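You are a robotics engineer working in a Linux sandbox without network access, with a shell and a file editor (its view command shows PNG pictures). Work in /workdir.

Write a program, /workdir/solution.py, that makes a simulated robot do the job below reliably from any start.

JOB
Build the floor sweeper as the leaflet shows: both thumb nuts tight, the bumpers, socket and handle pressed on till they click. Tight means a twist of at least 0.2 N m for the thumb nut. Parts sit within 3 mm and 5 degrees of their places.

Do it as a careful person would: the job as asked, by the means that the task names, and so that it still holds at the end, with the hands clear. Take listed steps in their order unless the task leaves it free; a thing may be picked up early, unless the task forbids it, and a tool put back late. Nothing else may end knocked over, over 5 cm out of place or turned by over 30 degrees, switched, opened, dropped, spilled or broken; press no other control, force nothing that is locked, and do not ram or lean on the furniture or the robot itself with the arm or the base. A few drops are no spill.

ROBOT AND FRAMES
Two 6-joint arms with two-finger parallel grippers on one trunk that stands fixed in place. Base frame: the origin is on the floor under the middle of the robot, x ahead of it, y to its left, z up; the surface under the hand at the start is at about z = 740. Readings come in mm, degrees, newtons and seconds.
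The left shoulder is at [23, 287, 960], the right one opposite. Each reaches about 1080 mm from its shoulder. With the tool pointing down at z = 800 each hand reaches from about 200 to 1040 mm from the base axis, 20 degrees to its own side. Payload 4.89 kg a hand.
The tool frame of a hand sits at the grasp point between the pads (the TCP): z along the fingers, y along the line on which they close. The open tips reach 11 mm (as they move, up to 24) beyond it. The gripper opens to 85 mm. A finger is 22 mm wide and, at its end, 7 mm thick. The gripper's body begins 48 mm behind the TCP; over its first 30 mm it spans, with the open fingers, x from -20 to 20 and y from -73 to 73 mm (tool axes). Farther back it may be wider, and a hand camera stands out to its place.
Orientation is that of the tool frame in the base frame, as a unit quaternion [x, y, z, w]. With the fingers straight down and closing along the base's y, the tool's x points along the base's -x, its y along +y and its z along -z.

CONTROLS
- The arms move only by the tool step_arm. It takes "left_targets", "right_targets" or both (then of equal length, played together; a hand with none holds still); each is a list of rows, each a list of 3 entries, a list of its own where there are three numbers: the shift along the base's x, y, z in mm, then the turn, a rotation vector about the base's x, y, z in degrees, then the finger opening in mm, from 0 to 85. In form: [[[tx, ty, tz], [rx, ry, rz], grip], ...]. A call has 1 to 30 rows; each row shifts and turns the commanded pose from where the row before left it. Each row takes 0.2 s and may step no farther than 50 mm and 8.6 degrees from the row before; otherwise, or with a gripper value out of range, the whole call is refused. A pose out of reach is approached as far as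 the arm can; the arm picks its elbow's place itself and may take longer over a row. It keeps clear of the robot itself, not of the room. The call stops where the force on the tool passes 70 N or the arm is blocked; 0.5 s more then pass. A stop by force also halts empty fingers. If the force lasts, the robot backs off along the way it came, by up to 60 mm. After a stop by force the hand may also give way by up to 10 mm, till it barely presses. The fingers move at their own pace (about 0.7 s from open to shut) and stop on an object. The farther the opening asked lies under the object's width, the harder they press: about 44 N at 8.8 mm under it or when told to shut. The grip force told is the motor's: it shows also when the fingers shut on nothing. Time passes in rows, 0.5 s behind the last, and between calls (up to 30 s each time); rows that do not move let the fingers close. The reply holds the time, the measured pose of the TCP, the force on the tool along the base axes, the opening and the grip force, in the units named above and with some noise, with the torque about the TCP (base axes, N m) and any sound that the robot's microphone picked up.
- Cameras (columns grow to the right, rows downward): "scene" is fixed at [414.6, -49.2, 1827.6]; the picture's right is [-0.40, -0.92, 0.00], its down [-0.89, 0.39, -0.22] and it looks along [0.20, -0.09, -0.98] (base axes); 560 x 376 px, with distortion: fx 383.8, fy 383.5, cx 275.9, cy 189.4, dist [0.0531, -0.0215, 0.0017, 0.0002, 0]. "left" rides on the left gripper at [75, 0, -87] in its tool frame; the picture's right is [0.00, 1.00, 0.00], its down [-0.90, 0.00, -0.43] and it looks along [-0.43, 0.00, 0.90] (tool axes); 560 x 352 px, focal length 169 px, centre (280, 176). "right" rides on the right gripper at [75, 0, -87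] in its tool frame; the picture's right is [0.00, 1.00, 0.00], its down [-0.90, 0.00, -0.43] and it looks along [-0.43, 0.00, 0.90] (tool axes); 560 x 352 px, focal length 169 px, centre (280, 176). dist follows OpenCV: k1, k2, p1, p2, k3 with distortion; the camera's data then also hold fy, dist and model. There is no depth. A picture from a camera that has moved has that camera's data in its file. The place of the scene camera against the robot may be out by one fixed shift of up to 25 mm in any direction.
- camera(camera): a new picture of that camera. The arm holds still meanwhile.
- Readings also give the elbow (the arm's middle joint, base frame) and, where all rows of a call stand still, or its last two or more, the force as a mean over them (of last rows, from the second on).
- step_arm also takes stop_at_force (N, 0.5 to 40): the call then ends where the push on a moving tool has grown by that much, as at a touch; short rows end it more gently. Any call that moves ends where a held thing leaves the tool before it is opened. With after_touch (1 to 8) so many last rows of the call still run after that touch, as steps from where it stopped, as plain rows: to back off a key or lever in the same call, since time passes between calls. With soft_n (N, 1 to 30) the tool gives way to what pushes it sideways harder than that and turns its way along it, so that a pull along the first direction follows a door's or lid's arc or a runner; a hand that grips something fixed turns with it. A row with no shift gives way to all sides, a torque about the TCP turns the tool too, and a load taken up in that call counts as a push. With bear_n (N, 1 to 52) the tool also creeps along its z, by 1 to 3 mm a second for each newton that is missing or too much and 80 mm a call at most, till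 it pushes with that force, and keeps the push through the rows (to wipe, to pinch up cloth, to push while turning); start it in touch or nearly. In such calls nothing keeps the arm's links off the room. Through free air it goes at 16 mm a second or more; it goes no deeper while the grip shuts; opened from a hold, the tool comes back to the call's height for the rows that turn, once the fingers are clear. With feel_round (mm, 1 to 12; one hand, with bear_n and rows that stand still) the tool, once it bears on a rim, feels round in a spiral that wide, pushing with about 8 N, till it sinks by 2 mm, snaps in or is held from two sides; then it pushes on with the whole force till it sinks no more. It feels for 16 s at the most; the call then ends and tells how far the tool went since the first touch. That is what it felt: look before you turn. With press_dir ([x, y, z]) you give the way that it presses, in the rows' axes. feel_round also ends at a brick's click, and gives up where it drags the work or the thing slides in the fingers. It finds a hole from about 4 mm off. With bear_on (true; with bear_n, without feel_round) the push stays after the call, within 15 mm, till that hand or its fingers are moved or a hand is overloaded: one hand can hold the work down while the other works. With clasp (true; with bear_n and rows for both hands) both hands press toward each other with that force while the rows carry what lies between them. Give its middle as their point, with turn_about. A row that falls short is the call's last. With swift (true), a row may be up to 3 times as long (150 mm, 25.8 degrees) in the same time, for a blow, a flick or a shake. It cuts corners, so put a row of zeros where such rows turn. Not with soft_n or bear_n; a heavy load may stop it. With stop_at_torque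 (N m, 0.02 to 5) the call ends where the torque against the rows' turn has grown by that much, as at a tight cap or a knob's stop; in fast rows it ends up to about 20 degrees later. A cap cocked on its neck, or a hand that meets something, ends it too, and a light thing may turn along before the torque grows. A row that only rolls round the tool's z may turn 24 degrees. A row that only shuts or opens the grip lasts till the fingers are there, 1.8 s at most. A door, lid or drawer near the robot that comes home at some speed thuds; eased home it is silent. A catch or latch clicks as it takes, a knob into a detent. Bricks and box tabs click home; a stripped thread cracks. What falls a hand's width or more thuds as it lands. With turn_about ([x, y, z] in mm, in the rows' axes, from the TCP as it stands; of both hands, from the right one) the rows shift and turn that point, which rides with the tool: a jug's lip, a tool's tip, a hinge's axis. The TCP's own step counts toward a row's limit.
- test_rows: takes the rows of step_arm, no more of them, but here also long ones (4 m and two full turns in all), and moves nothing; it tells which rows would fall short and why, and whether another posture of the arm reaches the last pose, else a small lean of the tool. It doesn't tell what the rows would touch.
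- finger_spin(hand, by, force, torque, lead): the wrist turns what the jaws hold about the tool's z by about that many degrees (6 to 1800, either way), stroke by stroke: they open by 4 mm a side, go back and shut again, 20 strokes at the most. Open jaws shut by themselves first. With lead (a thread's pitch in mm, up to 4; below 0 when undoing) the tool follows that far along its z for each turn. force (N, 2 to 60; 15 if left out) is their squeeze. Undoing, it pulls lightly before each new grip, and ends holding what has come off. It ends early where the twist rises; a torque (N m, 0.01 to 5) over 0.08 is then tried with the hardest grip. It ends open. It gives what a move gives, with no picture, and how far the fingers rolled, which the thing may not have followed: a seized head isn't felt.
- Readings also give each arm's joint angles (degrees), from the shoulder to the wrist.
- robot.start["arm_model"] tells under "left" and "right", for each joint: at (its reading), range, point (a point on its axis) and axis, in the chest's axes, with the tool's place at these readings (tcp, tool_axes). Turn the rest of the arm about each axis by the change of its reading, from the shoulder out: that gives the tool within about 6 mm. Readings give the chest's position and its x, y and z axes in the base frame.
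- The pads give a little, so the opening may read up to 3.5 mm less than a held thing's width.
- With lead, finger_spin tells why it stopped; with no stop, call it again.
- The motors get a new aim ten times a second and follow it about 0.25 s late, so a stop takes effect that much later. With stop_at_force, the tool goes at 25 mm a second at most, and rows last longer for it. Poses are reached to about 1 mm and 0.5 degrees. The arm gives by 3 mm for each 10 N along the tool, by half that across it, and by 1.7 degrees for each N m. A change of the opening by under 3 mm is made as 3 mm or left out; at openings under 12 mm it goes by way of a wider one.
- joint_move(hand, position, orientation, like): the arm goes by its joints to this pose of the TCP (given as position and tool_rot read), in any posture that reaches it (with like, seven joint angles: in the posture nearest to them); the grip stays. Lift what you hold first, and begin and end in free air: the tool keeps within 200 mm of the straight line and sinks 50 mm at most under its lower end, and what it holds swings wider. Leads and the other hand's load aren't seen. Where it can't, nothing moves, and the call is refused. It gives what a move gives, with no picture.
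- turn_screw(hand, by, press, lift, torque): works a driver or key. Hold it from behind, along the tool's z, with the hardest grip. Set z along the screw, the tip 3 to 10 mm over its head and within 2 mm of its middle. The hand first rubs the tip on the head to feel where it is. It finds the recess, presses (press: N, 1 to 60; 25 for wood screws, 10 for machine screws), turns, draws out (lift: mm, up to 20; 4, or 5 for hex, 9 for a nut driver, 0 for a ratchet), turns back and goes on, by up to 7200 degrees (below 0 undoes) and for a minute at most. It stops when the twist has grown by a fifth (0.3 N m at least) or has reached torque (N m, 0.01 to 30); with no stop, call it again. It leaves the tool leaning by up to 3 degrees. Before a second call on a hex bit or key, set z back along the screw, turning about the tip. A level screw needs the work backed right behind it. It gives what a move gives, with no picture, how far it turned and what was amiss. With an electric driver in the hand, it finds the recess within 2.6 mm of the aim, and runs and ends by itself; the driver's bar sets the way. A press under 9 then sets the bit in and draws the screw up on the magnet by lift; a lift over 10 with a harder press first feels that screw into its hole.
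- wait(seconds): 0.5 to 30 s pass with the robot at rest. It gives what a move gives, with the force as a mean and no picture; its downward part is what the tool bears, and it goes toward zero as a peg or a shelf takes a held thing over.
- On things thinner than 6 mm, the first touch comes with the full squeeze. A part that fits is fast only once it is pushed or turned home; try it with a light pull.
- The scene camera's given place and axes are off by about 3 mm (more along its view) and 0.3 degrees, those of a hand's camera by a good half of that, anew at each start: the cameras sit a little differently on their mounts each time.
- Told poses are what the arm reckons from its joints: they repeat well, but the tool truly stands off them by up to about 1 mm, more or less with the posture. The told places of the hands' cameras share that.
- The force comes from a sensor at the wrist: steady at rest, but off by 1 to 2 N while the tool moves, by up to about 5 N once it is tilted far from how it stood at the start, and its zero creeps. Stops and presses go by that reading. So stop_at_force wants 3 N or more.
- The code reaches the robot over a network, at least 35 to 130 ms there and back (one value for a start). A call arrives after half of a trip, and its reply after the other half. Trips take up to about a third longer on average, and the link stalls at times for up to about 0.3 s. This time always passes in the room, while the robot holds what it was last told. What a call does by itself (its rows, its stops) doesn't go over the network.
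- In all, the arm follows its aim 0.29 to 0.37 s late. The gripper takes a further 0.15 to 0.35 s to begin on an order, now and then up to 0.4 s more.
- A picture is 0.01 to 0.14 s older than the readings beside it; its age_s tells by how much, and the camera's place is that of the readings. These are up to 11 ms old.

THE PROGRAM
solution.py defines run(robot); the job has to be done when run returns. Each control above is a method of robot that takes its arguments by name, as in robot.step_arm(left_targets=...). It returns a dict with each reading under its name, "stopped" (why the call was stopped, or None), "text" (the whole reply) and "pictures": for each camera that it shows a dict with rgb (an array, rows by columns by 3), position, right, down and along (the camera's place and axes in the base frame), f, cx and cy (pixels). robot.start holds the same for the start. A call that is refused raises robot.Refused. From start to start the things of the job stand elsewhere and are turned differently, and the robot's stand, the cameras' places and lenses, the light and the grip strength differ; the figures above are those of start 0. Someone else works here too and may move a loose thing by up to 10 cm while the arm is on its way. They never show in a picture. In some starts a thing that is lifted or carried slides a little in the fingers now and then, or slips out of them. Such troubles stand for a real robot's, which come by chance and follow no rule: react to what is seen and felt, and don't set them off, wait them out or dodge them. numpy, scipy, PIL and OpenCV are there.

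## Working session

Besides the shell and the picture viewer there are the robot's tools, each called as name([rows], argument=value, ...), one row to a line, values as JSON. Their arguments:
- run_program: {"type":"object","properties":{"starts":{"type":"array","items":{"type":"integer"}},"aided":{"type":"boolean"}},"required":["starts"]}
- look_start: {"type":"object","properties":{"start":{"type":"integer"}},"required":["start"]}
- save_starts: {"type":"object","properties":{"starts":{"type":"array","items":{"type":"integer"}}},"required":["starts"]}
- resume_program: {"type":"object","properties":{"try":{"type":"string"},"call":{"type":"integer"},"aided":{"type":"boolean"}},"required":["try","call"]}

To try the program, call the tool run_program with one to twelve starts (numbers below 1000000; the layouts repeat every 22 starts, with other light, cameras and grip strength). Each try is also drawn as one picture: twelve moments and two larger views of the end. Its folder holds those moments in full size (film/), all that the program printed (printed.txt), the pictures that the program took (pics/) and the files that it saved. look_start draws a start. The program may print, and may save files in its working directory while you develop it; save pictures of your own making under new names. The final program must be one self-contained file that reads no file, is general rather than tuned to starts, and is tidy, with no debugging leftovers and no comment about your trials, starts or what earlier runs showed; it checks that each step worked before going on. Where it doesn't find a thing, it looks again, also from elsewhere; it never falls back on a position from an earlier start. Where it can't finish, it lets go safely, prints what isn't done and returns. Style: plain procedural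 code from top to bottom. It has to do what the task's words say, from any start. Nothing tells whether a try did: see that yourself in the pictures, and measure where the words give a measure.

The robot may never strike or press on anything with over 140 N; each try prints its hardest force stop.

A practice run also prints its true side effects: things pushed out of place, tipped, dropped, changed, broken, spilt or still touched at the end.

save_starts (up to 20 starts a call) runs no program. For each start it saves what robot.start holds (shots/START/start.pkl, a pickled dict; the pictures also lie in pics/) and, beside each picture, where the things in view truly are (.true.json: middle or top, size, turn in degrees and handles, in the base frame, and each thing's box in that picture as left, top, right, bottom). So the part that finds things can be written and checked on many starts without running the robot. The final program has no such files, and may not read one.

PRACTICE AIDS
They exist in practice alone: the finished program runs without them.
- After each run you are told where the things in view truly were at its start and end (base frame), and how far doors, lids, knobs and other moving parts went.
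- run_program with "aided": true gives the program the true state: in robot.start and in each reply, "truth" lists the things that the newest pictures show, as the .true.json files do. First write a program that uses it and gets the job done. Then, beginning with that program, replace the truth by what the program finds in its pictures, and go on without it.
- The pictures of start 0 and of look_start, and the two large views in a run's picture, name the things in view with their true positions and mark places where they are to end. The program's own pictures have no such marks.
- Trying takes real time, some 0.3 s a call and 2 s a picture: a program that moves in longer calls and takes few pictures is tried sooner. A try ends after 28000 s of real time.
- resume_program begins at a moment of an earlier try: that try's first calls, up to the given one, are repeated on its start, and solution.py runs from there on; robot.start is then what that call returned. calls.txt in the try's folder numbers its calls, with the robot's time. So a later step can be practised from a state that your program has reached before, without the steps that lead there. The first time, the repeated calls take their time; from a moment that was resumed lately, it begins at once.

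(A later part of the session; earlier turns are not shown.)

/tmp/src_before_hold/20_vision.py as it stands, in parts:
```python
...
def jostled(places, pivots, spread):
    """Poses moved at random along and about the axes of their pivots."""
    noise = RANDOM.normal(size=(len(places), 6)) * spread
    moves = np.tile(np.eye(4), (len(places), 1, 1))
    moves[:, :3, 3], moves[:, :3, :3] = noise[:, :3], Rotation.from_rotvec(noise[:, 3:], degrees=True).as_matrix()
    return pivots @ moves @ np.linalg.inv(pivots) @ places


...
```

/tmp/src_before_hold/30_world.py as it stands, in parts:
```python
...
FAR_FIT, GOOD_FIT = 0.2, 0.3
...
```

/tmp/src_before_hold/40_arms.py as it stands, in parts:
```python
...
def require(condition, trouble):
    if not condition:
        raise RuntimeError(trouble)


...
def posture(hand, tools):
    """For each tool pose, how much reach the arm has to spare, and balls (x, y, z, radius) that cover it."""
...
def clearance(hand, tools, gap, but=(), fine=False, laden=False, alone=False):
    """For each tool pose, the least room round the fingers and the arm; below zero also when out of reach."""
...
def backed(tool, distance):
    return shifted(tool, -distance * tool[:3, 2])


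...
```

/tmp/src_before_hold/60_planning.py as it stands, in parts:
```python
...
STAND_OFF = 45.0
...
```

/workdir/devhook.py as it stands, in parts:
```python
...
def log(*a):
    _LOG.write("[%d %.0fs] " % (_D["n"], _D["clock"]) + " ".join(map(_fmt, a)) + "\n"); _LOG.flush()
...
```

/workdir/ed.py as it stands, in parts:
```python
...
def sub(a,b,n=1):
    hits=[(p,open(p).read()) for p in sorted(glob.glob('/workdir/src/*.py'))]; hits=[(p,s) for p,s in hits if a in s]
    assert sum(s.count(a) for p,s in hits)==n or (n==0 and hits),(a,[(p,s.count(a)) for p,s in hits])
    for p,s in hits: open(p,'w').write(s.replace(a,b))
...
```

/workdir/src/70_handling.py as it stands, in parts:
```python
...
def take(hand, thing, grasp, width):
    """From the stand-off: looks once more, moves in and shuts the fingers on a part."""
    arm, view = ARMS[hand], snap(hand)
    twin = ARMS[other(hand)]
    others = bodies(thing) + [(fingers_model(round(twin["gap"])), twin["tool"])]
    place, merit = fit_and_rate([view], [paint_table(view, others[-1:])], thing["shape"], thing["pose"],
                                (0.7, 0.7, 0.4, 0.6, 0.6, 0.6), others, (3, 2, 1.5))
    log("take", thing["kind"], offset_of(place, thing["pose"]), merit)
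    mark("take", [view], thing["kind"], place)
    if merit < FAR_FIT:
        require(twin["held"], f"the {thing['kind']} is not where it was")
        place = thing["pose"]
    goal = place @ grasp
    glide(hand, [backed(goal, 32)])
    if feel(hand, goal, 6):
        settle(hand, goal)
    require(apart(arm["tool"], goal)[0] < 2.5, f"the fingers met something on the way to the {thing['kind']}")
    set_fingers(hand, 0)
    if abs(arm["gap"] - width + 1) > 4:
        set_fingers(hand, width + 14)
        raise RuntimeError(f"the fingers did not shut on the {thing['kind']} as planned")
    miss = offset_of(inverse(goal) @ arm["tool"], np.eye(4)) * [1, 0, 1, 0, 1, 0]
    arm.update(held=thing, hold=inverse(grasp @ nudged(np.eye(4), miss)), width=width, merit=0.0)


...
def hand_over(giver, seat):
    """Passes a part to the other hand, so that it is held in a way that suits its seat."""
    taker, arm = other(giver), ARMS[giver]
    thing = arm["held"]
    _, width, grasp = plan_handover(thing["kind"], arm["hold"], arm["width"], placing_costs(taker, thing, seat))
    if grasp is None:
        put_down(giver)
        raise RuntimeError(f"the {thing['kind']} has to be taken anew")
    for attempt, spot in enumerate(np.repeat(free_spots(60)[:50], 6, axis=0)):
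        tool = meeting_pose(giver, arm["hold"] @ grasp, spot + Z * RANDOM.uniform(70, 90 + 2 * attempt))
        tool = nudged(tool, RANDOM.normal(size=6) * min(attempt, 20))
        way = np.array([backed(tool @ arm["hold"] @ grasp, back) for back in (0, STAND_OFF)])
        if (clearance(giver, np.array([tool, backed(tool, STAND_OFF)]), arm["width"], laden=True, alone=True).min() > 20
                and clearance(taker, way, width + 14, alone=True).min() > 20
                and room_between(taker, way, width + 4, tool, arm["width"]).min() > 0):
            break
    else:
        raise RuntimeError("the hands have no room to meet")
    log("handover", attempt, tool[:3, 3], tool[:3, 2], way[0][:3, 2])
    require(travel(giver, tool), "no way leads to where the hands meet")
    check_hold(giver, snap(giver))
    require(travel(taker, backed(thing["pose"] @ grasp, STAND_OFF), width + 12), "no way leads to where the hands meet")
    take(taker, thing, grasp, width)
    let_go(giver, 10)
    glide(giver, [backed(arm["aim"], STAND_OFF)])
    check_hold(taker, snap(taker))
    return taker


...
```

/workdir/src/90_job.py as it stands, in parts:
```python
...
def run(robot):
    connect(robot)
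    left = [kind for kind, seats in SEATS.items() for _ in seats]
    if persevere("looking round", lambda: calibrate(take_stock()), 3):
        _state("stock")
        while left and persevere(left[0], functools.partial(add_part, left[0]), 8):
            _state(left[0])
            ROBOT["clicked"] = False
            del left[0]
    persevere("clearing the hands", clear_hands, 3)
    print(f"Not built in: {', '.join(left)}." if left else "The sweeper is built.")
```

```bash
cd /workdir && grep -A12 "016_start53 265" /tmp/t13_new.txt | cut -c1-150; ./lg 016_start53 255 300 | cut -c1-170 | head -30
```

```text
016_start53 265 comb refind 0.0 0.4 0.1 tilt 0.0/0 [0.91 1.09]
268 take 12.0 -1.0 0.1 tilt 0.1/9 m 0.22
276 hold 12.0 0.0 0.1 tilt 0.1/0 0.23 0.35 13 -> 0.6 0.5 7.1 tilt 20.5/0 [-11.4 -0.5 -7. 0.1 -20.5 0.2]
016_start53 281 comb refind -0.3 1.6 -0.9 tilt 78.4/116 [0.51 0.73]
283 take -0.1 1.6 -0.9 tilt 78.4/116 m 0.70
016_start53 295 comb refind -0.1 -0.3 0.0 tilt 0.0/180 [0.79 0.9 ]
298 take -0.5 -0.1 0.0 tilt 0.2/180 m 0.58
305 hold -0.5 -0.1 1.0 tilt 0.2/180 0.73 0.80 0 -> -0.5 -0.1 1.0 tilt 0.4/180 [-0. -0.1 0.1 0. 0.4 0. ]
307 hold 0.1 0.2 0.9 tilt 0.2/180 0.47 0.62 0 -> -0.5 -0.0 0.8 tilt 0.4/180 [-0.6 0.2 0.1 -0. -0.4 0. ]
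310 hold -0.1 -0.2 0.6 tilt 0.2/180 0.60 0.68 0 -> -0.1 0.2 0.4 tilt 0.4/180 [ 0. -0.3 0.1 -0. 0.2 -0. ]
016_start53 329 pan refind -0.4 0.7 -0.1 tilt 0.0/0 [0.72 0.86]
331 take -0.4 0.4 -0.2 tilt 0.2/0 m 0.88
338 hold -0.4 0.4 -0.2 tilt 0.2/0 0.75 0.78 0 -> -0.6 0.6 -0.2 tilt 0.1/0 [ 0.2 0.2 -0. -0. -0.1 0. ]
[257 626s] touch comb -0.13 [ 0. 0. -1.]
[260 633s] touch comb -0.03 [ 0. 0. -1.]
[261 634s] STATE comb
[265 641s] refind comb [ 691.56 -344.95 761.06] [-0. -0. 1.] (0.91 1.09) moved 2.10
[268 658s] take comb [-1.66 -0. 0. 0. -0.1 0.43] 0.22
[276 668s] hold comb [-12.22 0.3 -2.15 -0.12 -17.11 -0.29] 0.27 0.33 10 True
[276 668s] placing right 2.22 8.00
[277 671s] TROUBLE comb the comb is no longer in the fingers
[281 678s] refind comb [ 706.31 -357.76 749.54] [ 1. -0.05 0. ] (0.49 0.63) moved 17.27
[283 687s] take comb [ 0.39 -0.02 0.04 -0.05 -0.01 0.16] 0.50
[290 702s] TROUBLE comb the fingers did not shut on the comb as planned
[295 710s] refind comb [ 706.7 -357.96 761.05] [ 0. -0. 1.] (0.78 0.90) moved 11.52
[298 723s] take comb [ 0.15 0.45 -0. -0.03 0.17 -0.01] 0.59
```

```bash
cd /workdir && python3 - <<'E'
import glob,re
out=[]
for f in sorted(glob.glob('runs/01[56]_*/log.txt')):
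    last=None
    for l in open(f):
        m=re.search(r'\] refind (\w+) .*\((\S+) (\S+)\) moved',l)
        if m: last=(m[1],float(m[3]))
        m=re.search(r'^\[(\d+).*\] take (\w+) (\[.*\]) (\S+)$',l)
        if m and last: out.append((float(m[4])/last[1],float(m[4]),last[1],m[2],f[5:16],m[1],m[3])); last=None
out.sort()
for o in out[:26]: print('%.2f'%o[0],*o[1:])
print(len(out))
E
```

```text
0.00 0.0 0.9 nut 015_start35 428 [ 0.01 -0.    0.    0.    0.    0.  ]
0.20 0.22 1.09 comb 016_start53 268 [-1.66 -0.    0.    0.   -0.1   0.43]
0.22 0.2 0.89 wheel 015_start33 104 [-0.05 -0.06  0.01  0.01  0.    0.02]
0.29 0.3 1.04 comb 016_start48 256 [-0.2  -0.03  0.   -0.06 -0.1   0.2 ]
0.41 0.3 0.74 handle 016_start54 624 [ 0.03  0.13 -0.02  0.2   0.08  0.02]
0.41 0.35 0.86 handle 016_start58 602 [ 0.1   0.   -0.02 -0.08 -0.04 -0.  ]
0.43 0.4 0.94 socket 016_start50 627 [ 0.07  0.29  0.19 -0.05  0.07 -0.04]
0.44 0.47 1.06 comb 015_start42 231 [0.23 0.13 0.02 0.01 0.1  0.07]
0.44 0.44 0.99 socket 016_start47 588 [-0.26 -0.28  0.09  0.01  0.01  0.05]
0.48 0.39 0.81 handle 016_start46 594 [-0.04 -0.04  0.02 -0.02  0.07 -0.  ]
0.49 0.53 1.09 comb 016_start45 270 [-0.12  0.03  0.04  0.03 -0.07 -0.03]
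0.49 0.54 1.1 bumper 016_start45 522 [-0.19 -0.61 -0.04  0.03 -0.01 -0.  ]
0.49 0.48 0.97 socket 016_start58 569 [ 0.16  0.72  0.21 -0.03  0.08  0.01]
0.51 0.44 0.87 handle 016_start45 626 [ 0.05 -0.26 -0.04 -0.01  0.04 -0.  ]
0.51 0.37 0.72 handle 016_start49 579 [ 0.17 -0.03 -0.04 -0.06 -0.1  -0.01]
0.53 0.44 0.83 wheel 016_start54 240 [-0.25  0.13 -0.13 -0.09 -0.1  -0.03]
0.53 0.56 1.05 comb 015_start38 250 [ 0.18  0.04  0.02 -0.02 -0.2  -0.01]
0.55 0.54 0.99 comb 015_start41 270 [-0.1   0.83  0.03  0.04 -0.02  0.09]
0.56 0.63 1.13 comb 015_start35 276 [-0.44 -0.41  0.08  0.11  0.14 -0.04]
0.58 0.53 0.92 socket 016_start46 563 [ 0.29 -0.27  0.25 -0.01  0.02 -0.01]
0.58 0.64 1.11 comb 016_start58 282 [-0.07 -0.16  0.01 -0.07 -0.09  0.05]
0.58 0.56 0.97 socket 016_start48 580 [ 0.22 -0.27  0.05 -0.03  0.15  0.04]
0.58 0.39 0.67 handle 016_start50 659 [ 0.02  0.04  0.01 -0.03  0.04 -0.  ]
0.58 0.38 0.65 handle 016_start53 664 [-0.17 -0.06  0.04  0.12  0.11  0.01]
0.59 0.58 0.99 bumper 015_start38 548 [ 0.18 -0.21  0.    0.02  0.01 -0.  ]
0.60 0.49 0.82 wheel 016_start54 85 [-0.38  0.36 -0.33 -0.16  0.1   0.1 ]
355
```

```bash
cd /workdir && cat > /tmp/p.py <<'E'
import sys; sys.path.insert(0,'/workdir')
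from ed import *
sub('''    if merit < FAR_FIT:
        require(twin["held"]''','''    if merit < (FAR_FIT if twin["held"] or thing["tries"] > 1 else GOOD_FIT):
        require(twin["held"]''')
sub('''        if (clearance(giver, np.array([tool, backed(tool, STAND_OFF)]), arm["width"], laden=True, alone=True).min() > 20
                and clearance(taker, way, width + 14, alone=True).min() > 20
''','''        about = jostled(np.tile(way, (15, 1, 1)), way[0], 3 - attempt / 100)
        if (clearance(giver, np.array([tool, backed(tool, STAND_OFF)]), arm["width"], laden=True, alone=True).min() > 20
                and clearance(taker, way, width + 14, alone=True).min() > 20 and posture(taker, about)[0].min() > 0
''')
sub("left[0]), 8):","left[0]), 10):")
E
python3 /tmp/p.py; python3 build.py dev
```

```text
2212 lines
```

run_program(starts=[74,87,66,55,56,57,59,60,61,62,63,64], aided=true)

```text
start 74: the program ran to its end; ended at 1891 s after 693 calls; force stops 0; side effects: none; picture: runs/020_start74/film.png
truly, at the start (base frame, mm): sweeper chassis middle [606.0, -20.0, 768.0], turned 179.0 degrees; brush roller middle [642.0, -185.0, 758.0], turned -154.0 degrees; drive wheel middle [736.0, -200.0, 769.0], turned -66.0 degrees; drive wheel middle [543.0, -280.0, 757.0], turned 21.0 degrees; drive wheel middle [1011.0, -239.0, 755.0], turned -71.0 degrees; drive wheel middle [959.0, -326.0, 754.0], turned -86.0 degrees; brush comb middle [661.0, -294.0, 761.0], turned -66.0 degrees; dust pan middle [825.0, 233.0, 756.0], turned -79.0 degrees; brush comb middle [704.0, -275.0, 761.0], turned -66.0 degrees; dust pan middle [951.0, 362.0, 756.0], turned 140.0 degrees; sweeper cover middle [618.0, 229.0, 757.0], turned 43.0 degrees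; thumb nut middle [908.0, 149.0, 752.0], turned 61.0 degrees; corner bumper middle [948.0, 256.0, 747.0], turned -14.0 degrees; thumb nut middle [783.0, 129.0, 747.0], turned 175.0 degrees; corner bumper middle [816.0, -45.0, 747.0], turned -36.0 degrees; handle socket middle [809.0, 54.0, 752.0], turned -155.0 degrees
truly, at the end (base frame, mm): sweeper chassis middle [606.0, -20.0, 768.0], turned -179.0 degrees; sweeper cover middle [607.0, -20.0, 783.0], turned 1.0 degrees; thumb nut middle [521.0, -22.0, 790.0], turned -102.0 degrees; corner bumper middle [489.0, 41.0, 757.0], turned -1.0 degrees; thumb nut middle [692.0, -18.0, 790.0], turned 134.0 degrees; corner bumper middle [721.0, 47.0, 757.0], turned -51.0 degrees; handle socket middle [607.0, -20.0, 806.0], turned 126.0 degrees; telescopic handle middle [607.0, -20.0, 912.0], turned -41.0 degrees
wheel: the wheel is no longer in the fingers
cover: a move was stopped: stopped in row 3 (left hand): the held thing left the tool; the commanded pose is now the measured one
cover: the cover is no longer in the fingers
The sweeper is built.
calls 693 clock 1890.8 real 3596 cpu 199

start 87: the program ran to its end; ended at 2392 s after 900 calls; force stops 0; side effects: none; picture: runs/020_start87/film.png
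truly, at the start (base frame, mm): sweeper chassis middle [494.0, 17.0, 768.0], turned 10.0 degrees; brush roller middle [566.0, -235.0, 762.0], turned -53.0 degrees; drive wheel middle [915.0, -236.0, 754.0], turned 17.0 degrees; drive wheel middle [910.0, -276.0, 754.0], turned -170.0 degrees; drive wheel middle [758.0, -34.0, 754.0], turned 123.0 degrees; drive wheel middle [797.0, -346.0, 754.0], turned 54.0 degrees; brush comb middle [695.0, -195.0, 761.0], turned -90.0 degrees; dust pan middle [798.0, 398.0, 756.0], turned 78.0 degrees; brush comb middle [742.0, -195.0, 761.0], turned -90.0 degrees; dust pan middle [953.0, 366.0, 756.0], turned 38.0 degrees; sweeper cover middle [549.0, 313.0, 757.0], turned -5.0 degrees; thumb nut middle [664.0, 71.0, 747.0], turned 13.0 degrees; corner bumper middle [751.0, 273.0, 747.0], turned 15.0 degrees; thumb nut middle [756.0, 200.0, 747.0], turned 40.0 degrees; corner bumper middle [697.0, 120.0, 747.0], turned -109.0 degrees; handle socket middle [866.0, 241.0, 752.0], turned 107.0 degrees
truly, at the end (base frame, mm): sweeper chassis middle [492.0, 16.0, 768.0], turned 11.0 degrees; sweeper cover middle [493.0, 17.0, 783.0], turned 11.0 degrees; thumb nut middle [576.0, 32.0, 790.0], turned 4.0 degrees; corner bumper middle [390.0, -68.0, 757.0], turned 21.0 degrees; thumb nut middle [408.0, 0.0, 790.0], turned -29.0 degrees; corner bumper middle [618.0, -25.0, 757.0], turned -78.0 degrees; handle socket middle [493.0, 17.0, 806.0], turned 57.0 degrees; telescopic handle middle [493.0, 17.0, 912.0], turned -68.0 degrees; lane divider middle [685.0, -554.0, 773.0], turned -90.0 degrees; lane divider middle [685.0, -508.0, 773.0], turned -90.0 degrees; lane divider middle [685.0, -462.0, 773.0], turned -90.0 degrees
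wheel: the fingers met something on the way to the wheel
wheel: the wheel had to be drawn into the open first
The sweeper is built.
calls 900 clock 2392.0 real 4380 cpu 336

start 66: the program ran to its end; ended at 1871 s after 686 calls; force stops 0; side effects: none; picture: runs/020_start66/film.png
truly, at the start (base frame, mm): sweeper chassis middle [628.0, -84.0, 768.0], turned -95.0 degrees; brush roller middle [441.0, -427.0, 759.0], turned -43.0 degrees; drive wheel middle [932.0, -430.0, 754.0], turned 139.0 degrees; drive wheel middle [668.0, -451.0, 754.0], turned 143.0 degrees; drive wheel middle [779.0, -448.0, 754.0], turned 130.0 degrees; drive wheel middle [867.0, -486.0, 754.0], turned 53.0 degrees; brush comb middle [645.0, -345.0, 761.0], turned -90.0 degrees; dust pan middle [664.0, 96.0, 756.0], turned -3.0 degrees; brush comb middle [692.0, -345.0, 761.0], turned -90.0 degrees; dust pan middle [868.0, 181.0, 756.0], turned -132.0 degrees; sweeper cover middle [505.0, 225.0, 757.0], turned 5.0 degrees; thumb nut middle [766.0, 117.0, 747.0], turned 156.0 degrees; corner bumper middle [775.0, -137.0, 755.0], turned 2.0 degrees; thumb nut middle [481.0, -75.0, 747.0], turned -174.0 degrees; corner bumper middle [426.0, -220.0, 747.0], turned 175.0 degrees; handle socket middle [769.0, -43.0, 760.0], turned 19.0 degrees
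truly, at the end (base frame, mm): sweeper chassis middle [629.0, -84.0, 768.0], turned -96.0 degrees; sweeper cover middle [630.0, -85.0, 783.0], turned -96.0 degrees; thumb nut middle [638.0, 1.0, 790.0], turned 99.0 degrees; corner bumper middle [577.0, 37.0, 757.0], turned 76.0 degrees; thumb nut middle [621.0, -169.0, 790.0], turned 172.0 degrees; corner bumper middle [554.0, -194.0, 757.0], turned -111.0 degrees; handle socket middle [630.0, -85.0, 806.0], turned -170.0 degrees; telescopic handle middle [630.0, -85.0, 912.0], turned -54.0 degrees; lane divider middle [635.0, -566.0, 773.0], turned -90.0 degrees; lane divider middle [635.0, -612.0, 773.0], turned -90.0 degrees; lane divider middle [635.0, -658.0, 773.0], turned -90.0 degrees; lane divider middle [635.0, -704.0, 773.0], turned -90.0 degrees
wheel: the wheel is no longer in the fingers
cover: the cover is not where it was
The sweeper is built.
calls 686 clock 1871.2 real 3593 cpu 207

start 55: the program ran to its end; ended at 1980 s after 754 calls; force stops 0; side effects: none; picture: runs/020_start55/film.png
truly, at the start (base frame, mm): sweeper chassis middle [579.0, -45.0, 768.0], turned 91.0 degrees; brush roller middle [451.0, -297.0, 762.0], turned -26.0 degrees; drive wheel middle [861.0, -421.0, 754.0], turned 168.0 degrees; drive wheel middle [527.0, -402.0, 754.0], turned 23.0 degrees; drive wheel middle [727.0, -195.0, 754.0], turned -117.0 degrees; drive wheel middle [813.0, -318.0, 754.0], turned 37.0 degrees; brush comb middle [595.0, -295.0, 761.0], turned -90.0 degrees; dust pan middle [744.0, 266.0, 756.0], turned 56.0 degrees; brush comb middle [642.0, -295.0, 761.0], turned -90.0 degrees; dust pan middle [729.0, 140.0, 756.0], turned 3.0 degrees; sweeper cover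 middle [506.0, 215.0, 757.0], turned -163.0 degrees; thumb nut middle [398.0, -55.0, 747.0], turned 83.0 degrees; corner bumper middle [449.0, 17.0, 747.0], turned 78.0 degrees; thumb nut middle [691.0, -422.0, 747.0], turned 88.0 degrees; corner bumper middle [780.0, 30.0, 747.0], turned 93.0 degrees; handle socket middle [730.0, -87.0, 760.0], turned -168.0 degrees
truly, at the end (base frame, mm): sweeper chassis middle [581.0, -45.0, 768.0], turned 92.0 degrees; sweeper cover middle [582.0, -44.0, 783.0], turned -88.0 degrees; thumb nut middle [583.0, -131.0, 790.0], turned 76.0 degrees; corner bumper middle [642.0, 72.0, 757.0], turned 25.0 degrees; thumb nut middle [579.0, 40.0, 790.0], turned -19.0 degrees; corner bumper middle [648.0, -160.0, 757.0], turned 20.0 degrees; handle socket middle [582.0, -44.0, 806.0], turned -143.0 degrees; telescopic handle middle [582.0, -44.0, 912.0], turned -70.0 degrees; lane divider middle [585.0, -562.0, 773.0], turned -90.0 degrees; lane divider middle [585.0, -516.0, 773.0], turned -90.0 degrees; lane divider middle [585.0, -608.0, 773.0], turned -90.0 degrees; lane divider middle [585.0, -654.0, 773.0], turned -90.0 degrees; divider holder middle [635.0, -585.0, 752.0], turned -90.0 degrees; display header middle [740.0, -585.0, 810.0], turned -90.0 degrees
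roller: the roller is no longer in the fingers
wheel: the wheel is no longer in the fingers
comb: the comb is no longer in the fingers
nut: the nut is no longer in the fingers
The sweeper is built.
calls 754 clock 1979.6 real 3893 cpu 223

start 56: the program ran to its end; ended at 2826 s after 1179 calls; force stops 0; side effects: none; picture: runs/020_start56/film.png
truly, at the start (base frame, mm): sweeper chassis middle [530.0, -28.0, 768.0], turned -3.0 degrees; brush roller middle [414.0, -397.0, 758.0], turned -115.0 degrees; drive wheel middle [412.0, -265.0, 754.0], turned 0.0 degrees; drive wheel middle [734.0, -482.0, 754.0], turned -102.0 degrees; drive wheel middle [652.0, -396.0, 766.0], turned 125.0 degrees; drive wheel middle [692.0, -454.0, 754.0], turned 147.0 degrees; brush comb middle [548.0, -334.0, 761.0], turned -87.0 degrees; dust pan middle [741.0, 205.0, 756.0], turned -88.0 degrees; brush comb middle [595.0, -331.0, 761.0], turned -87.0 degrees; dust pan middle [892.0, 243.0, 756.0], turned -153.0 degrees; sweeper cover middle [495.0, 184.0, 757.0], turned 178.0 degrees; thumb nut middle [620.0, -183.0, 747.0], turned -131.0 degrees; corner bumper middle [713.0, -177.0, 747.0], turned 120.0 degrees; thumb nut middle [723.0, 32.0, 747.0], turned -60.0 degrees; corner bumper middle [778.0, -7.0, 755.0], turned 92.0 degrees; handle socket middle [947.0, -356.0, 752.0], turned -143.0 degrees
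truly, at the end (base frame, mm): sweeper chassis middle [530.0, -28.0, 768.0], turned -3.0 degrees; brush roller middle [530.0, -28.0, 759.0], turned 177.0 degrees; drive wheel middle [443.0, -62.0, 759.0], turned 177.0 degrees; drive wheel middle [562.0, 327.0, 754.0], turned -146.0 degrees; drive wheel middle [612.0, -73.0, 759.0], turned 177.0 degrees; drive wheel middle [616.0, 7.0, 759.0], turned 177.0 degrees; brush comb middle [548.0, -334.0, 761.0], turned -87.0 degrees; dust pan middle [741.0, 205.0, 756.0], turned -88.0 degrees; brush comb middle [595.0, -331.0, 761.0], turned -87.0 degrees; dust pan middle [892.0, 243.0, 756.0], turned -153.0 degrees; sweeper cover middle [495.0, 184.0, 757.0], turned 178.0 degrees; thumb nut middle [620.0, -183.0, 747.0], turned -131.0 degrees; corner bumper middle [713.0, -177.0, 747.0], turned 120.0 degrees; thumb nut middle [723.0, 32.0, 747.0], turned -60.0 degrees; corner bumper middle [778.0, -7.0, 755.0], turned 92.0 degrees; handle socket middle [947.0, -356.0, 752.0], turned -143.0 degrees
wheel: a move was stopped: stopped in row 6 (right hand): the held thing left the tool; the commanded pose is now the measured one
wheel: the wheel is no longer in the fingers
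wheel: no wheel was found
wheel: no wheel was found
wheel: no wheel was found
wheel: no wheel was found
wheel: no wheel was found
wheel: no wheel was found
wheel: no wheel was found
wheel: no wheel was found
Not built in: wheel, comb, comb, pan, pan, cover, nut, nut, bumper, bumper, socket, handle.
calls 1179 clock 2825.6 real 3488 cpu 442

start 57: the program ran to its end; ended at 1847 s after 676 calls; force stops 0; side effects: none; picture: runs/020_start57/film.png
truly, at the start (base frame, mm): sweeper chassis middle [552.0, 65.0, 768.0], turned 70.0 degrees; brush roller middle [487.0, -174.0, 764.0], turned 12.0 degrees; drive wheel middle [836.0, -207.0, 754.0], turned 13.0 degrees; drive wheel middle [694.0, -336.0, 754.0], turned 70.0 degrees; drive wheel middle [852.0, -316.0, 754.0], turned 23.0 degrees; drive wheel middle [753.0, -81.0, 754.0], turned -124.0 degrees; brush comb middle [595.0, -195.0, 761.0], turned -90.0 degrees; dust pan middle [694.0, 349.0, 756.0], turned 98.0 degrees; brush comb middle [642.0, -195.0, 761.0], turned -90.0 degrees; dust pan middle [779.0, 328.0, 756.0], turned -97.0 degrees; sweeper cover middle [518.0, 353.0, 757.0], turned -48.0 degrees; thumb nut middle [698.0, 243.0, 747.0], turned 63.0 degrees; corner bumper middle [788.0, 202.0, 747.0], turned 74.0 degrees; thumb nut middle [737.0, 19.0, 755.0], turned -90.0 degrees; corner bumper middle [790.0, -42.0, 747.0], turned 0.0 degrees; handle socket middle [699.0, -70.0, 752.0], turned 179.0 degrees
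truly, at the end (base frame, mm): sweeper chassis middle [554.0, 65.0, 768.0], turned 70.0 degrees; sweeper cover middle [555.0, 65.0, 783.0], turned -110.0 degrees; thumb nut middle [583.0, 146.0, 790.0], turned 18.0 degrees; corner bumper middle [653.0, 153.0, 757.0], turned 154.0 degrees; thumb nut middle [525.0, -15.0, 790.0], turned -146.0 degrees; corner bumper middle [575.0, -66.0, 757.0], turned 51.0 degrees; handle socket middle [555.0, 65.0, 806.0], turned -53.0 degrees; telescopic handle middle [555.0, 65.0, 912.0], turned -58.0 degrees; lane divider middle [585.0, -554.0, 773.0], turned -90.0 degrees; lane divider middle [585.0, -508.0, 773.0], turned -90.0 degrees; lane divider middle [585.0, -462.0, 773.0], turned -90.0 degrees; lane divider middle [585.0, -416.0, 773.0], turned -90.0 degrees; divider holder middle [635.0, -485.0, 752.0], turned -90.0 degrees; dishcloth middle [594.0, 761.0, 759.0], its own corners [[551.0, 793.0, 741.0], [542.0, 695.0, 741.0], [687.0, 679.0, 741.0], [680.0, 877.0, 743.0]], 29% lying open; display base middle [605.0, -740.0, 753.0], turned -90.0 degrees; display header middle [740.0, -485.0, 810.0], turned -90.0 degrees
wheel: the wheel is no longer in the fingers
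The sweeper is built.
calls 676 clock 1846.8 real 3528 cpu 196

start 59: the program ran to its end; ended at 1758 s after 630 calls; force stops 0; side effects: none; picture: runs/020_start59/film.png
truly, at the start (base frame, mm): sweeper chassis middle [695.0, 10.0, 768.0], turned -90.0 degrees; brush roller middle [527.0, -251.0, 758.0], turned 172.0 degrees; drive wheel middle [837.0, -365.0, 754.0], turned -176.0 degrees; drive wheel middle [930.0, -322.0, 754.0], turned 116.0 degrees; drive wheel middle [844.0, -169.0, 769.0], turned -85.0 degrees; drive wheel middle [923.0, -261.0, 754.0], turned 32.0 degrees; brush comb middle [682.0, -238.0, 761.0], turned -85.0 degrees; dust pan middle [512.0, 86.0, 756.0], turned -75.0 degrees; brush comb middle [729.0, -234.0, 761.0], turned -85.0 degrees; dust pan middle [930.0, 305.0, 756.0], turned -34.0 degrees; sweeper cover middle [715.0, 307.0, 757.0], turned 6.0 degrees; thumb nut middle [855.0, 155.0, 751.0], turned 11.0 degrees; corner bumper middle [535.0, -15.0, 747.0], turned 177.0 degrees; thumb nut middle [871.0, 1.0, 755.0], turned 160.0 degrees; corner bumper middle [865.0, 94.0, 755.0], turned 1.0 degrees; handle socket middle [728.0, 178.0, 752.0], turned 49.0 degrees
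truly, at the end (base frame, mm): sweeper chassis middle [694.0, 6.0, 768.0], turned -89.0 degrees; sweeper cover middle [696.0, 5.0, 783.0], turned -89.0 degrees; thumb nut middle [693.0, 92.0, 790.0], turned -104.0 degrees; corner bumper middle [633.0, -111.0, 757.0], turned -122.0 degrees; thumb nut middle [696.0, -79.0, 790.0], turned -153.0 degrees; corner bumper middle [628.0, 121.0, 757.0], turned -104.0 degrees; handle socket middle [696.0, 5.0, 806.0], turned 159.0 degrees; telescopic handle middle [696.0, 5.0, 912.0], turned -59.0 degrees; lane divider middle [685.0, -558.0, 773.0], turned -90.0 degrees; lane divider middle [685.0, -604.0, 773.0], turned -90.0 degrees; lane divider middle [685.0, -512.0, 773.0], turned -90.0 degrees; lane divider middle [685.0, -466.0, 773.0], turned -90.0 degrees
The sweeper is built.
calls 630 clock 1758.2 real 3478 cpu 191

start 60: the program ran to its end; ended at 2164 s after 683 calls; force stops 0; side effects: none; picture: runs/020_start60/film.png
truly, at the start (base frame, mm): sweeper chassis middle [650.0, 67.0, 768.0], turned -90.0 degrees; brush roller middle [557.0, -260.0, 766.0], turned 70.0 degrees; drive wheel middle [742.0, -86.0, 754.0], turned 3.0 degrees; drive wheel middle [515.0, -81.0, 754.0], turned -143.0 degrees; drive wheel middle [834.0, -315.0, 754.0], turned 177.0 degrees; drive wheel middle [872.0, -284.0, 754.0], turned -81.0 degrees; brush comb middle [645.0, -195.0, 761.0], turned -90.0 degrees; dust pan middle [764.0, 359.0, 756.0], turned -91.0 degrees; brush comb middle [692.0, -195.0, 761.0], turned -90.0 degrees; dust pan middle [833.0, 353.0, 756.0], turned -94.0 degrees; sweeper cover middle [577.0, 388.0, 757.0], turned -118.0 degrees; thumb nut middle [529.0, -2.0,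 747.0], turned 108.0 degrees; corner bumper middle [836.0, 56.0, 747.0], turned 1.0 degrees; thumb nut middle [740.0, -344.0, 747.0], turned -131.0 degrees; corner bumper middle [827.0, -27.0, 751.0], turned -68.0 degrees; handle socket middle [739.0, 12.0, 752.0], turned -177.0 degrees
truly, at the end (base frame, mm): sweeper chassis middle [652.0, 67.0, 768.0], turned -90.0 degrees; sweeper cover middle [653.0, 67.0, 783.0], turned -90.0 degrees; thumb nut middle [652.0, -19.0, 790.0], turned 85.0 degrees; corner bumper middle [587.0, 182.0, 757.0], turned -76.0 degrees; thumb nut middle [651.0, 152.0, 790.0], turned -171.0 degrees; corner bumper middle [589.0, -50.0, 757.0], turned -14.0 degrees; handle socket middle [739.0, 12.0, 752.0], turned -180.0 degrees; telescopic handle middle [811.0, -257.0, 853.0], turned -90.0 degrees; lane divider middle [635.0, -508.0, 773.0], turned -90.0 degrees; lane divider middle [635.0, -462.0, 773.0], turned -90.0 degrees; lane divider middle [635.0, -416.0, 773.0], turned -90.0 degrees
nut: the fingers did not shut on the nut as planned
nut: the fingers met something on the way to the nut
nut: the nut has to be taken anew
socket: the fingers can't get at the socket
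socket: the fingers can't get at the socket
socket: the fingers can't get at the socket
socket: the fingers can't get at the socket
socket: the fingers can't get at the socket
socket: the fingers can't get at the socket
socket: the fingers can't get at the socket
socket: the fingers can't get at the socket
socket: the fingers can't get at the socket
socket: the fingers can't get at the socket
Not built in: socket, handle.
calls 683 clock 2164.2 real 4733 cpu 801

start 61: the program ran to its end; ended at 1914 s after 706 calls; force stops 0; side effects: none; picture: runs/020_start61/film.png
truly, at the start (base frame, mm): sweeper chassis middle [641.0, -55.0, 768.0], turned -90.0 degrees; brush roller middle [507.0, -331.0, 763.0], turned 35.0 degrees; drive wheel middle [881.0, -363.0, 754.0], turned 74.0 degrees; drive wheel middle [820.0, -463.0, 754.0], turned -147.0 degrees; drive wheel middle [536.0, -60.0, 754.0], turned 146.0 degrees; drive wheel middle [775.0, -295.0, 766.0], turned 30.0 degrees; brush comb middle [636.0, -310.0, 761.0], turned -85.0 degrees; dust pan middle [756.0, 237.0, 756.0], turned -97.0 degrees; brush comb middle [683.0, -306.0, 761.0], turned -85.0 degrees; dust pan middle [822.0, 232.0, 756.0], turned -88.0 degrees; sweeper cover middle [579.0, 291.0, 757.0], turned -123.0 degrees; thumb nut middle [774.0, 42.0, 755.0], turned -77.0 degrees; corner bumper middle [895.0, 259.0, 747.0], turned 44.0 degrees; thumb nut middle [468.0, -202.0, 747.0], turned -118.0 degrees; corner bumper middle [788.0, -116.0, 755.0], turned -94.0 degrees; handle socket middle [513.0, 83.0, 752.0], turned 78.0 degrees
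truly, at the end (base frame, mm): sweeper chassis middle [642.0, -55.0, 768.0], turned -89.0 degrees; sweeper cover middle [643.0, -55.0, 783.0], turned -90.0 degrees; thumb nut middle [641.0, 30.0, 790.0], turned -118.0 degrees; corner bumper middle [577.0, 60.0, 757.0], turned -46.0 degrees; thumb nut middle [643.0, -141.0, 790.0], turned -133.0 degrees; corner bumper middle [580.0, -172.0, 757.0], turned -19.0 degrees; handle socket middle [643.0, -55.0, 806.0], turned 137.0 degrees; telescopic handle middle [643.0, -55.0, 912.0], turned -58.0 degrees; lane divider middle [635.0, -562.0, 773.0], turned -90.0 degrees; lane divider middle [635.0, -516.0, 773.0], turned -90.0 degrees; lane divider middle [635.0, -608.0, 773.0], turned -90.0 degrees; lane divider middle [635.0, -654.0, 773.0], turned -90.0 degrees; dishcloth middle [644.0, 661.0, 759.0], its own corners [[601.0, 693.0, 741.0], [592.0, 595.0, 741.0], [737.0, 579.0, 741.0], [729.0, 777.0, 743.0]], 29% lying open; divider holder middle [685.0, -585.0, 752.0], turned -90.0 degrees
wheel: the wheel is no longer in the fingers
wheel: the fingers met something on the way to the wheel
pan: the pan is no longer in the fingers
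The sweeper is built.
calls 706 clock 1914.0 real 4056 cpu 204

start 62: the program ran to its end; ended at 3551 s after 1520 calls; force stops 0; side effects: none; picture: runs/020_start62/film.png
truly, at the start (base frame, mm): sweeper chassis middle [586.0, 54.0, 768.0], turned -175.0 degrees; brush roller middle [545.0, -161.0, 758.0], turned 82.0 degrees; drive wheel middle [609.0, -325.0, 754.0], turned 35.0 degrees; drive wheel middle [952.0, -312.0, 754.0], turned 27.0 degrees; drive wheel middle [653.0, -174.0, 766.0], turned -175.0 degrees; drive wheel middle [745.0, -340.0, 754.0], turned 53.0 degrees; brush comb middle [695.0, -201.0, 761.0], turned -90.0 degrees; dust pan middle [801.0, 311.0, 756.0], turned -73.0 degrees; brush comb middle [742.0, -201.0, 761.0], turned -90.0 degrees; dust pan middle [876.0, 366.0, 756.0], turned 91.0 degrees; sweeper cover middle [611.0, 299.0, 757.0], turned 28.0 degrees; thumb nut middle [951.0, 325.0, 747.0], turned -136.0 degrees; corner bumper middle [820.0, 165.0, 755.0], turned -180.0 degrees; thumb nut middle [830.0, 13.0, 755.0], turned -73.0 degrees; corner bumper middle [752.0, 43.0, 747.0], turned -142.0 degrees; handle socket middle [887.0, 197.0, 752.0], turned -179.0 degrees
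truly, at the end (base frame, mm): sweeper chassis middle [578.0, 59.0, 768.0], turned -177.0 degrees; sweeper cover middle [579.0, 59.0, 783.0], turned 3.0 degrees; thumb nut middle [510.0, 33.0, 797.0], turned -68.0 degrees; corner bumper middle [820.0, 165.0, 755.0], turned -180.0 degrees; thumb nut middle [663.0, 63.0, 790.0], turned -39.0 degrees; corner bumper middle [752.0, 43.0, 747.0], turned -142.0 degrees; handle socket middle [887.0, 197.0, 752.0], turned -179.0 degrees; telescopic handle middle [862.0, -268.0, 853.0], turned -90.0 degrees; lane divider middle [685.0, -554.0, 773.0], turned -90.0 degrees; lane divider middle [685.0, -508.0, 773.0], turned -90.0 degrees; lane divider middle [685.0, -462.0, 773.0], turned -90.0 degrees
roller: the roller is no longer in the fingers
comb: the comb is no longer in the fingers
pan: the pan is not where it was
cover: the cover is no longer in the fingers
nut: the nut is no longer in the fingers
nut: the fingers did not shut on the nut
nut: no nut was found
nut: no nut was found
nut: no nut was found
nut: no nut was found
nut: no nut was found
nut: no nut was found
nut: no nut was found
nut: no nut was found
nut: no nut was found
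Not built in: nut, bumper, bumper, socket, handle.
calls 1520 clock 3551.3 real 4919 cpu 425

start 63: the program ran to its end; ended at 1672 s after 622 calls; force stops 0; side effects: none; picture: runs/020_start63/film.png
truly, at the start (base frame, mm): sweeper chassis middle [645.0, 60.0, 768.0], turned -90.0 degrees; brush roller middle [450.0, -146.0, 763.0], turned 142.0 degrees; drive wheel middle [771.0, -296.0, 758.0], turned 154.0 degrees; drive wheel middle [517.0, -49.0, 754.0], turned -31.0 degrees; drive wheel middle [743.0, -157.0, 769.0], turned -97.0 degrees; drive wheel middle [671.0, -251.0, 766.0], turned -155.0 degrees; brush comb middle [571.0, -193.0, 761.0], turned -97.0 degrees; dust pan middle [772.0, 342.0, 756.0], turned -71.0 degrees; brush comb middle [618.0, -198.0, 761.0], turned -97.0 degrees; dust pan middle [878.0, 352.0, 756.0], turned 108.0 degrees; sweeper cover middle [596.0, 316.0, 757.0], turned 24.0 degrees; thumb nut middle [764.0, 219.0, 747.0], turned -77.0 degrees; corner bumper middle [823.0, 107.0, 755.0], turned -104.0 degrees; thumb nut middle [818.0, 28.0, 755.0], turned 46.0 degrees; corner bumper middle [509.0, 106.0, 747.0], turned -33.0 degrees; handle socket middle [747.0, 19.0, 752.0], turned 91.0 degrees
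truly, at the end (base frame, mm): sweeper chassis middle [646.0, 61.0, 768.0], turned -91.0 degrees; sweeper cover middle [648.0, 61.0, 783.0], turned 90.0 degrees; thumb nut middle [647.0, 146.0, 790.0], turned -95.0 degrees; corner bumper middle [581.0, -55.0, 757.0], turned 171.0 degrees; thumb nut middle [646.0, -25.0, 790.0], turned 62.0 degrees; corner bumper middle [583.0, 177.0, 757.0], turned -99.0 degrees; handle socket middle [648.0, 61.0, 806.0], turned 37.0 degrees; telescopic handle middle [648.0, 61.0, 912.0], turned -80.0 degrees; lane divider middle [635.0, -508.0, 773.0], turned -90.0 degrees; lane divider middle [635.0, -462.0, 773.0], turned -90.0 degrees; lane divider middle [635.0, -416.0, 773.0], turned -90.0 degrees
socket: the fingers met something on the way to the socket
socket: the fingers met something on the way to the socket
socket: the fingers met something on the way to the socket
The sweeper is built.
calls 622 clock 1671.5 real 3420 cpu 228

start 64: the program ran to its end; ended at 2027 s after 828 calls; force stops 0; side effects: none; picture: runs/020_start64/film.png
truly, at the start (base frame, mm): sweeper chassis middle [483.0, 83.0, 768.0], turned 49.0 degrees; brush roller middle [509.0, -244.0, 758.0], turned -64.0 degrees; drive wheel middle [858.0, -322.0, 754.0], turned 158.0 degrees; drive wheel middle [738.0, -269.0, 766.0], turned -37.0 degrees; drive wheel middle [920.0, -256.0, 754.0], turned 62.0 degrees; drive wheel middle [645.0, -304.0, 754.0], turned -151.0 degrees; brush comb middle [645.0, -195.0, 761.0], turned -90.0 degrees; dust pan middle [692.0, 317.0, 756.0], turned -81.0 degrees; brush comb middle [692.0, -195.0, 761.0], turned -90.0 degrees; dust pan middle [896.0, 378.0, 756.0], turned -95.0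 degrees; sweeper cover middle [524.0, 368.0, 757.0], turned 75.0 degrees; thumb nut middle [659.0, 111.0, 747.0], turned 93.0 degrees; corner bumper middle [835.0, 187.0, 747.0], turned 94.0 degrees; thumb nut middle [751.0, 32.0, 752.0], turned -114.0 degrees; corner bumper middle [508.0, -111.0, 747.0], turned 26.0 degrees; handle socket middle [881.0, -187.0, 752.0], turned -160.0 degrees
truly, at the end (base frame, mm): sweeper chassis middle [485.0, 84.0, 768.0], turned 49.0 degrees; sweeper cover middle [486.0, 83.0, 783.0], turned 49.0 degrees; thumb nut middle [541.0, 148.0, 790.0], turned 79.0 degrees; corner bumper middle [609.0, 128.0, 757.0], turned 150.0 degrees; thumb nut middle [428.0, 20.0, 790.0], turned -175.0 degrees; corner bumper middle [456.0, -46.0, 757.0], turned 55.0 degrees; handle socket middle [486.0, 83.0, 806.0], turned 145.0 degrees; telescopic handle middle [486.0, 83.0, 912.0], turned -53.0 degrees; lane divider middle [635.0, -554.0, 773.0], turned -90.0 degrees; lane divider middle [635.0, -508.0, 773.0], turned -90.0 degrees; lane divider middle [635.0, -462.0, 773.0], turned -90.0 degrees; lane divider middle [635.0, -416.0, 773.0], turned -90.0 degrees
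socket: the socket is no longer in the fingers
handle: the handle does not click home
handle: the handle does not click home
handle: the handle does not click home
handle: the handle does not click home
handle: the handle does not click home
handle: the handle does not click home
handle: the handle does not click home
handle: the handle does not click home
handle: the handle does not click home
handle: the arm fell short
Not built in: handle.
calls 828 clock 2026.8 real 4053 cpu 243
```

```bash
cd /workdir && wc -l src/*.py && ls runs | tail -14 && cat lg && ./lg 020_start56 | tail -40
```

```text
    80 src/00_head.py
    71 src/10_solids.py
   106 src/15_parts.py
   323 src/20_vision.py
   311 src/30_world.py
   334 src/40_arms.py
   286 src/50_looking.py
   182 src/60_planning.py
   130 src/70_handling.py
   256 src/80_building.py
    68 src/90_job.py
  2147 total
018_start65
019_start52
020_start55
020_start56
020_start57
020_start59
020_start60
020_start61
020_start62
020_start63
020_start64
020_start66
020_start74
020_start87
#!/bin/bash
# lg run [from] [to] [all]
f=$(ls -d runs/$1 runs/$1* 2>/dev/null| head -1)/log.txt
awk -v a=${2:-0} -v b=${3:-99999} '{n=substr($1,2)+0; if (n>=a && n<=b) print}' $f | ( if [ -n "$4" ]; then grep -v -e ' cand ' -e 'route ' -e 'pick option'; else grep -v -e '    \. ' -e ' cand ' -e '] route ' -e 'pick option' -e '] found'; fi ) | awk '{k=$3 $4; if (k=="NOROUTE" && p==k) next; p=k; print}' | tr -s ' ' | cut -c1-${W:-190}
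[181 487s] refind wheel [ 692.2 -454.89 753.74] [ 0.43 -0.29 0.85] (0.84 0.84) moved 2.83
[184 502s] take wheel [ 0.07 0.18 -0. -0.05 -0.01 0.02] 0.75
[191 512s] hold wheel [-0.21 0.09 -0.36 0.14 -0.39 -0.08] 0.64 0.70 0 True
[191 512s] placing right inf None
[191 512s] handover 11 [697.92 119.07 871.39] [ 0.17 0.93 -0.33] [-0.21 -0.73 -0.65]
[194 521s] hold wheel [-0.68 -0.02 -0.3 0.27 1.61 -0.15] 0.23 0.51 0 True
[197 532s] take wheel [ 0.01 -0.09 0.02 0.09 0. 0.01] 0.49
[206 544s] hold wheel [-0.35 0.08 -0.2 -0. -0. 0. ] 0.44 0.55 0 True
[206 544s] placing left 0.84 2.00
[210 558s] hold wheel [-1.07 -0.1 -0.47 0. 0. -0. ] 0.38 0.86 0 True
[210 558s] follow chassis [-0.13 0.52 -0.06 0. -0. 0.04] 0.78
[214 570s] hold wheel [ 0.05 0. -0.03 0. 0. -0. ] 0.66 0.67 0 False
[214 570s] follow chassis [-0.49 0.34 -0.06 0. -0. -0.08] 0.88
[217 575s] lowered wheel [0. 0.] [-0. -0.25 1.4 0.16 -0.15 -0.04] 2 [ 0.4 -0.9 0. ]
[221 582s] touch wheel -0.40 [ 0. 0. -1.]
[222 583s] STATE wheel
[228 605s] refind wheel [ 733.52 -482.83 753.59] [0.12 0.5 0.86] (0.76 0.76) moved 2.23
[230 614s] take wheel [ 0.43 0.16 -0.01 -0.02 -0.04 0.02] 0.69
[238 624s] hold wheel [-0.23 -0.08 -0.21 0.25 0.45 -0.14] 0.58 0.67 0 True
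[238 624s] placing right inf None
[238 624s] handover 15 [677.8 104.42 877.16] [ 0.12 0.83 -0.54] [-0.1 -0.89 -0.45]
[240 634s] TROUBLE wheel a move was stopped: stopped in row 6 (right hand): the held thing left the tool; the commanded pose is now the measured one
[241 639s] TROUBLE wheel the wheel is no longer in the fingers
[248 660s] refind wheel [648.22 124.39 768.34] [-0.35 -0.93 0.09] (0.00 0.00) moved 20.68
[367 936s] TROUBLE wheel no wheel was found
[367 936s] NO ROUTE left [983.24 391.84 871.19] [ 983.8 391.7 1100. ] (26.36 -160.94)
[482 1212s] TROUBLE wheel no wheel was found
[482 1212s] NO ROUTE left [968. 448.58 907.96] [ 967.5 448.9 1100. ] (19.93 -122.32)
[598 1478s] TROUBLE wheel no wheel was found
[598 1478s] NO ROUTE left [979.19 430.4 860.67] [ 979.4 430.1 1100. ] (30.00 -167.19)
[715 1759s] TROUBLE wheel no wheel was found
[715 1759s] NO ROUTE left [992.65 379.8 864.42] [ 992.2 380. 1100. ] (24.70 -140.20)
[833 2034s] TROUBLE wheel no wheel was found
[833 2034s] NO ROUTE left [961.44 384.11 841.34] [ 961.7 384.5 1100. ] (30.00 -152.21)
[949 2301s] TROUBLE wheel no wheel was found
[949 2301s] NO ROUTE left [970.22 390.39 844.16] [ 969.8 390.4 1100. ] (19.10 -152.44)
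[1064 2555s] TROUBLE wheel no wheel was found
[1064 2555s] NO ROUTE left [943.38 420.26 891.02] [ 943.5 420.6 1100. ] (30.00 -170.78)
[1177 2801s] TROUBLE wheel no wheel was found
[1179 2826s] STATE end
```

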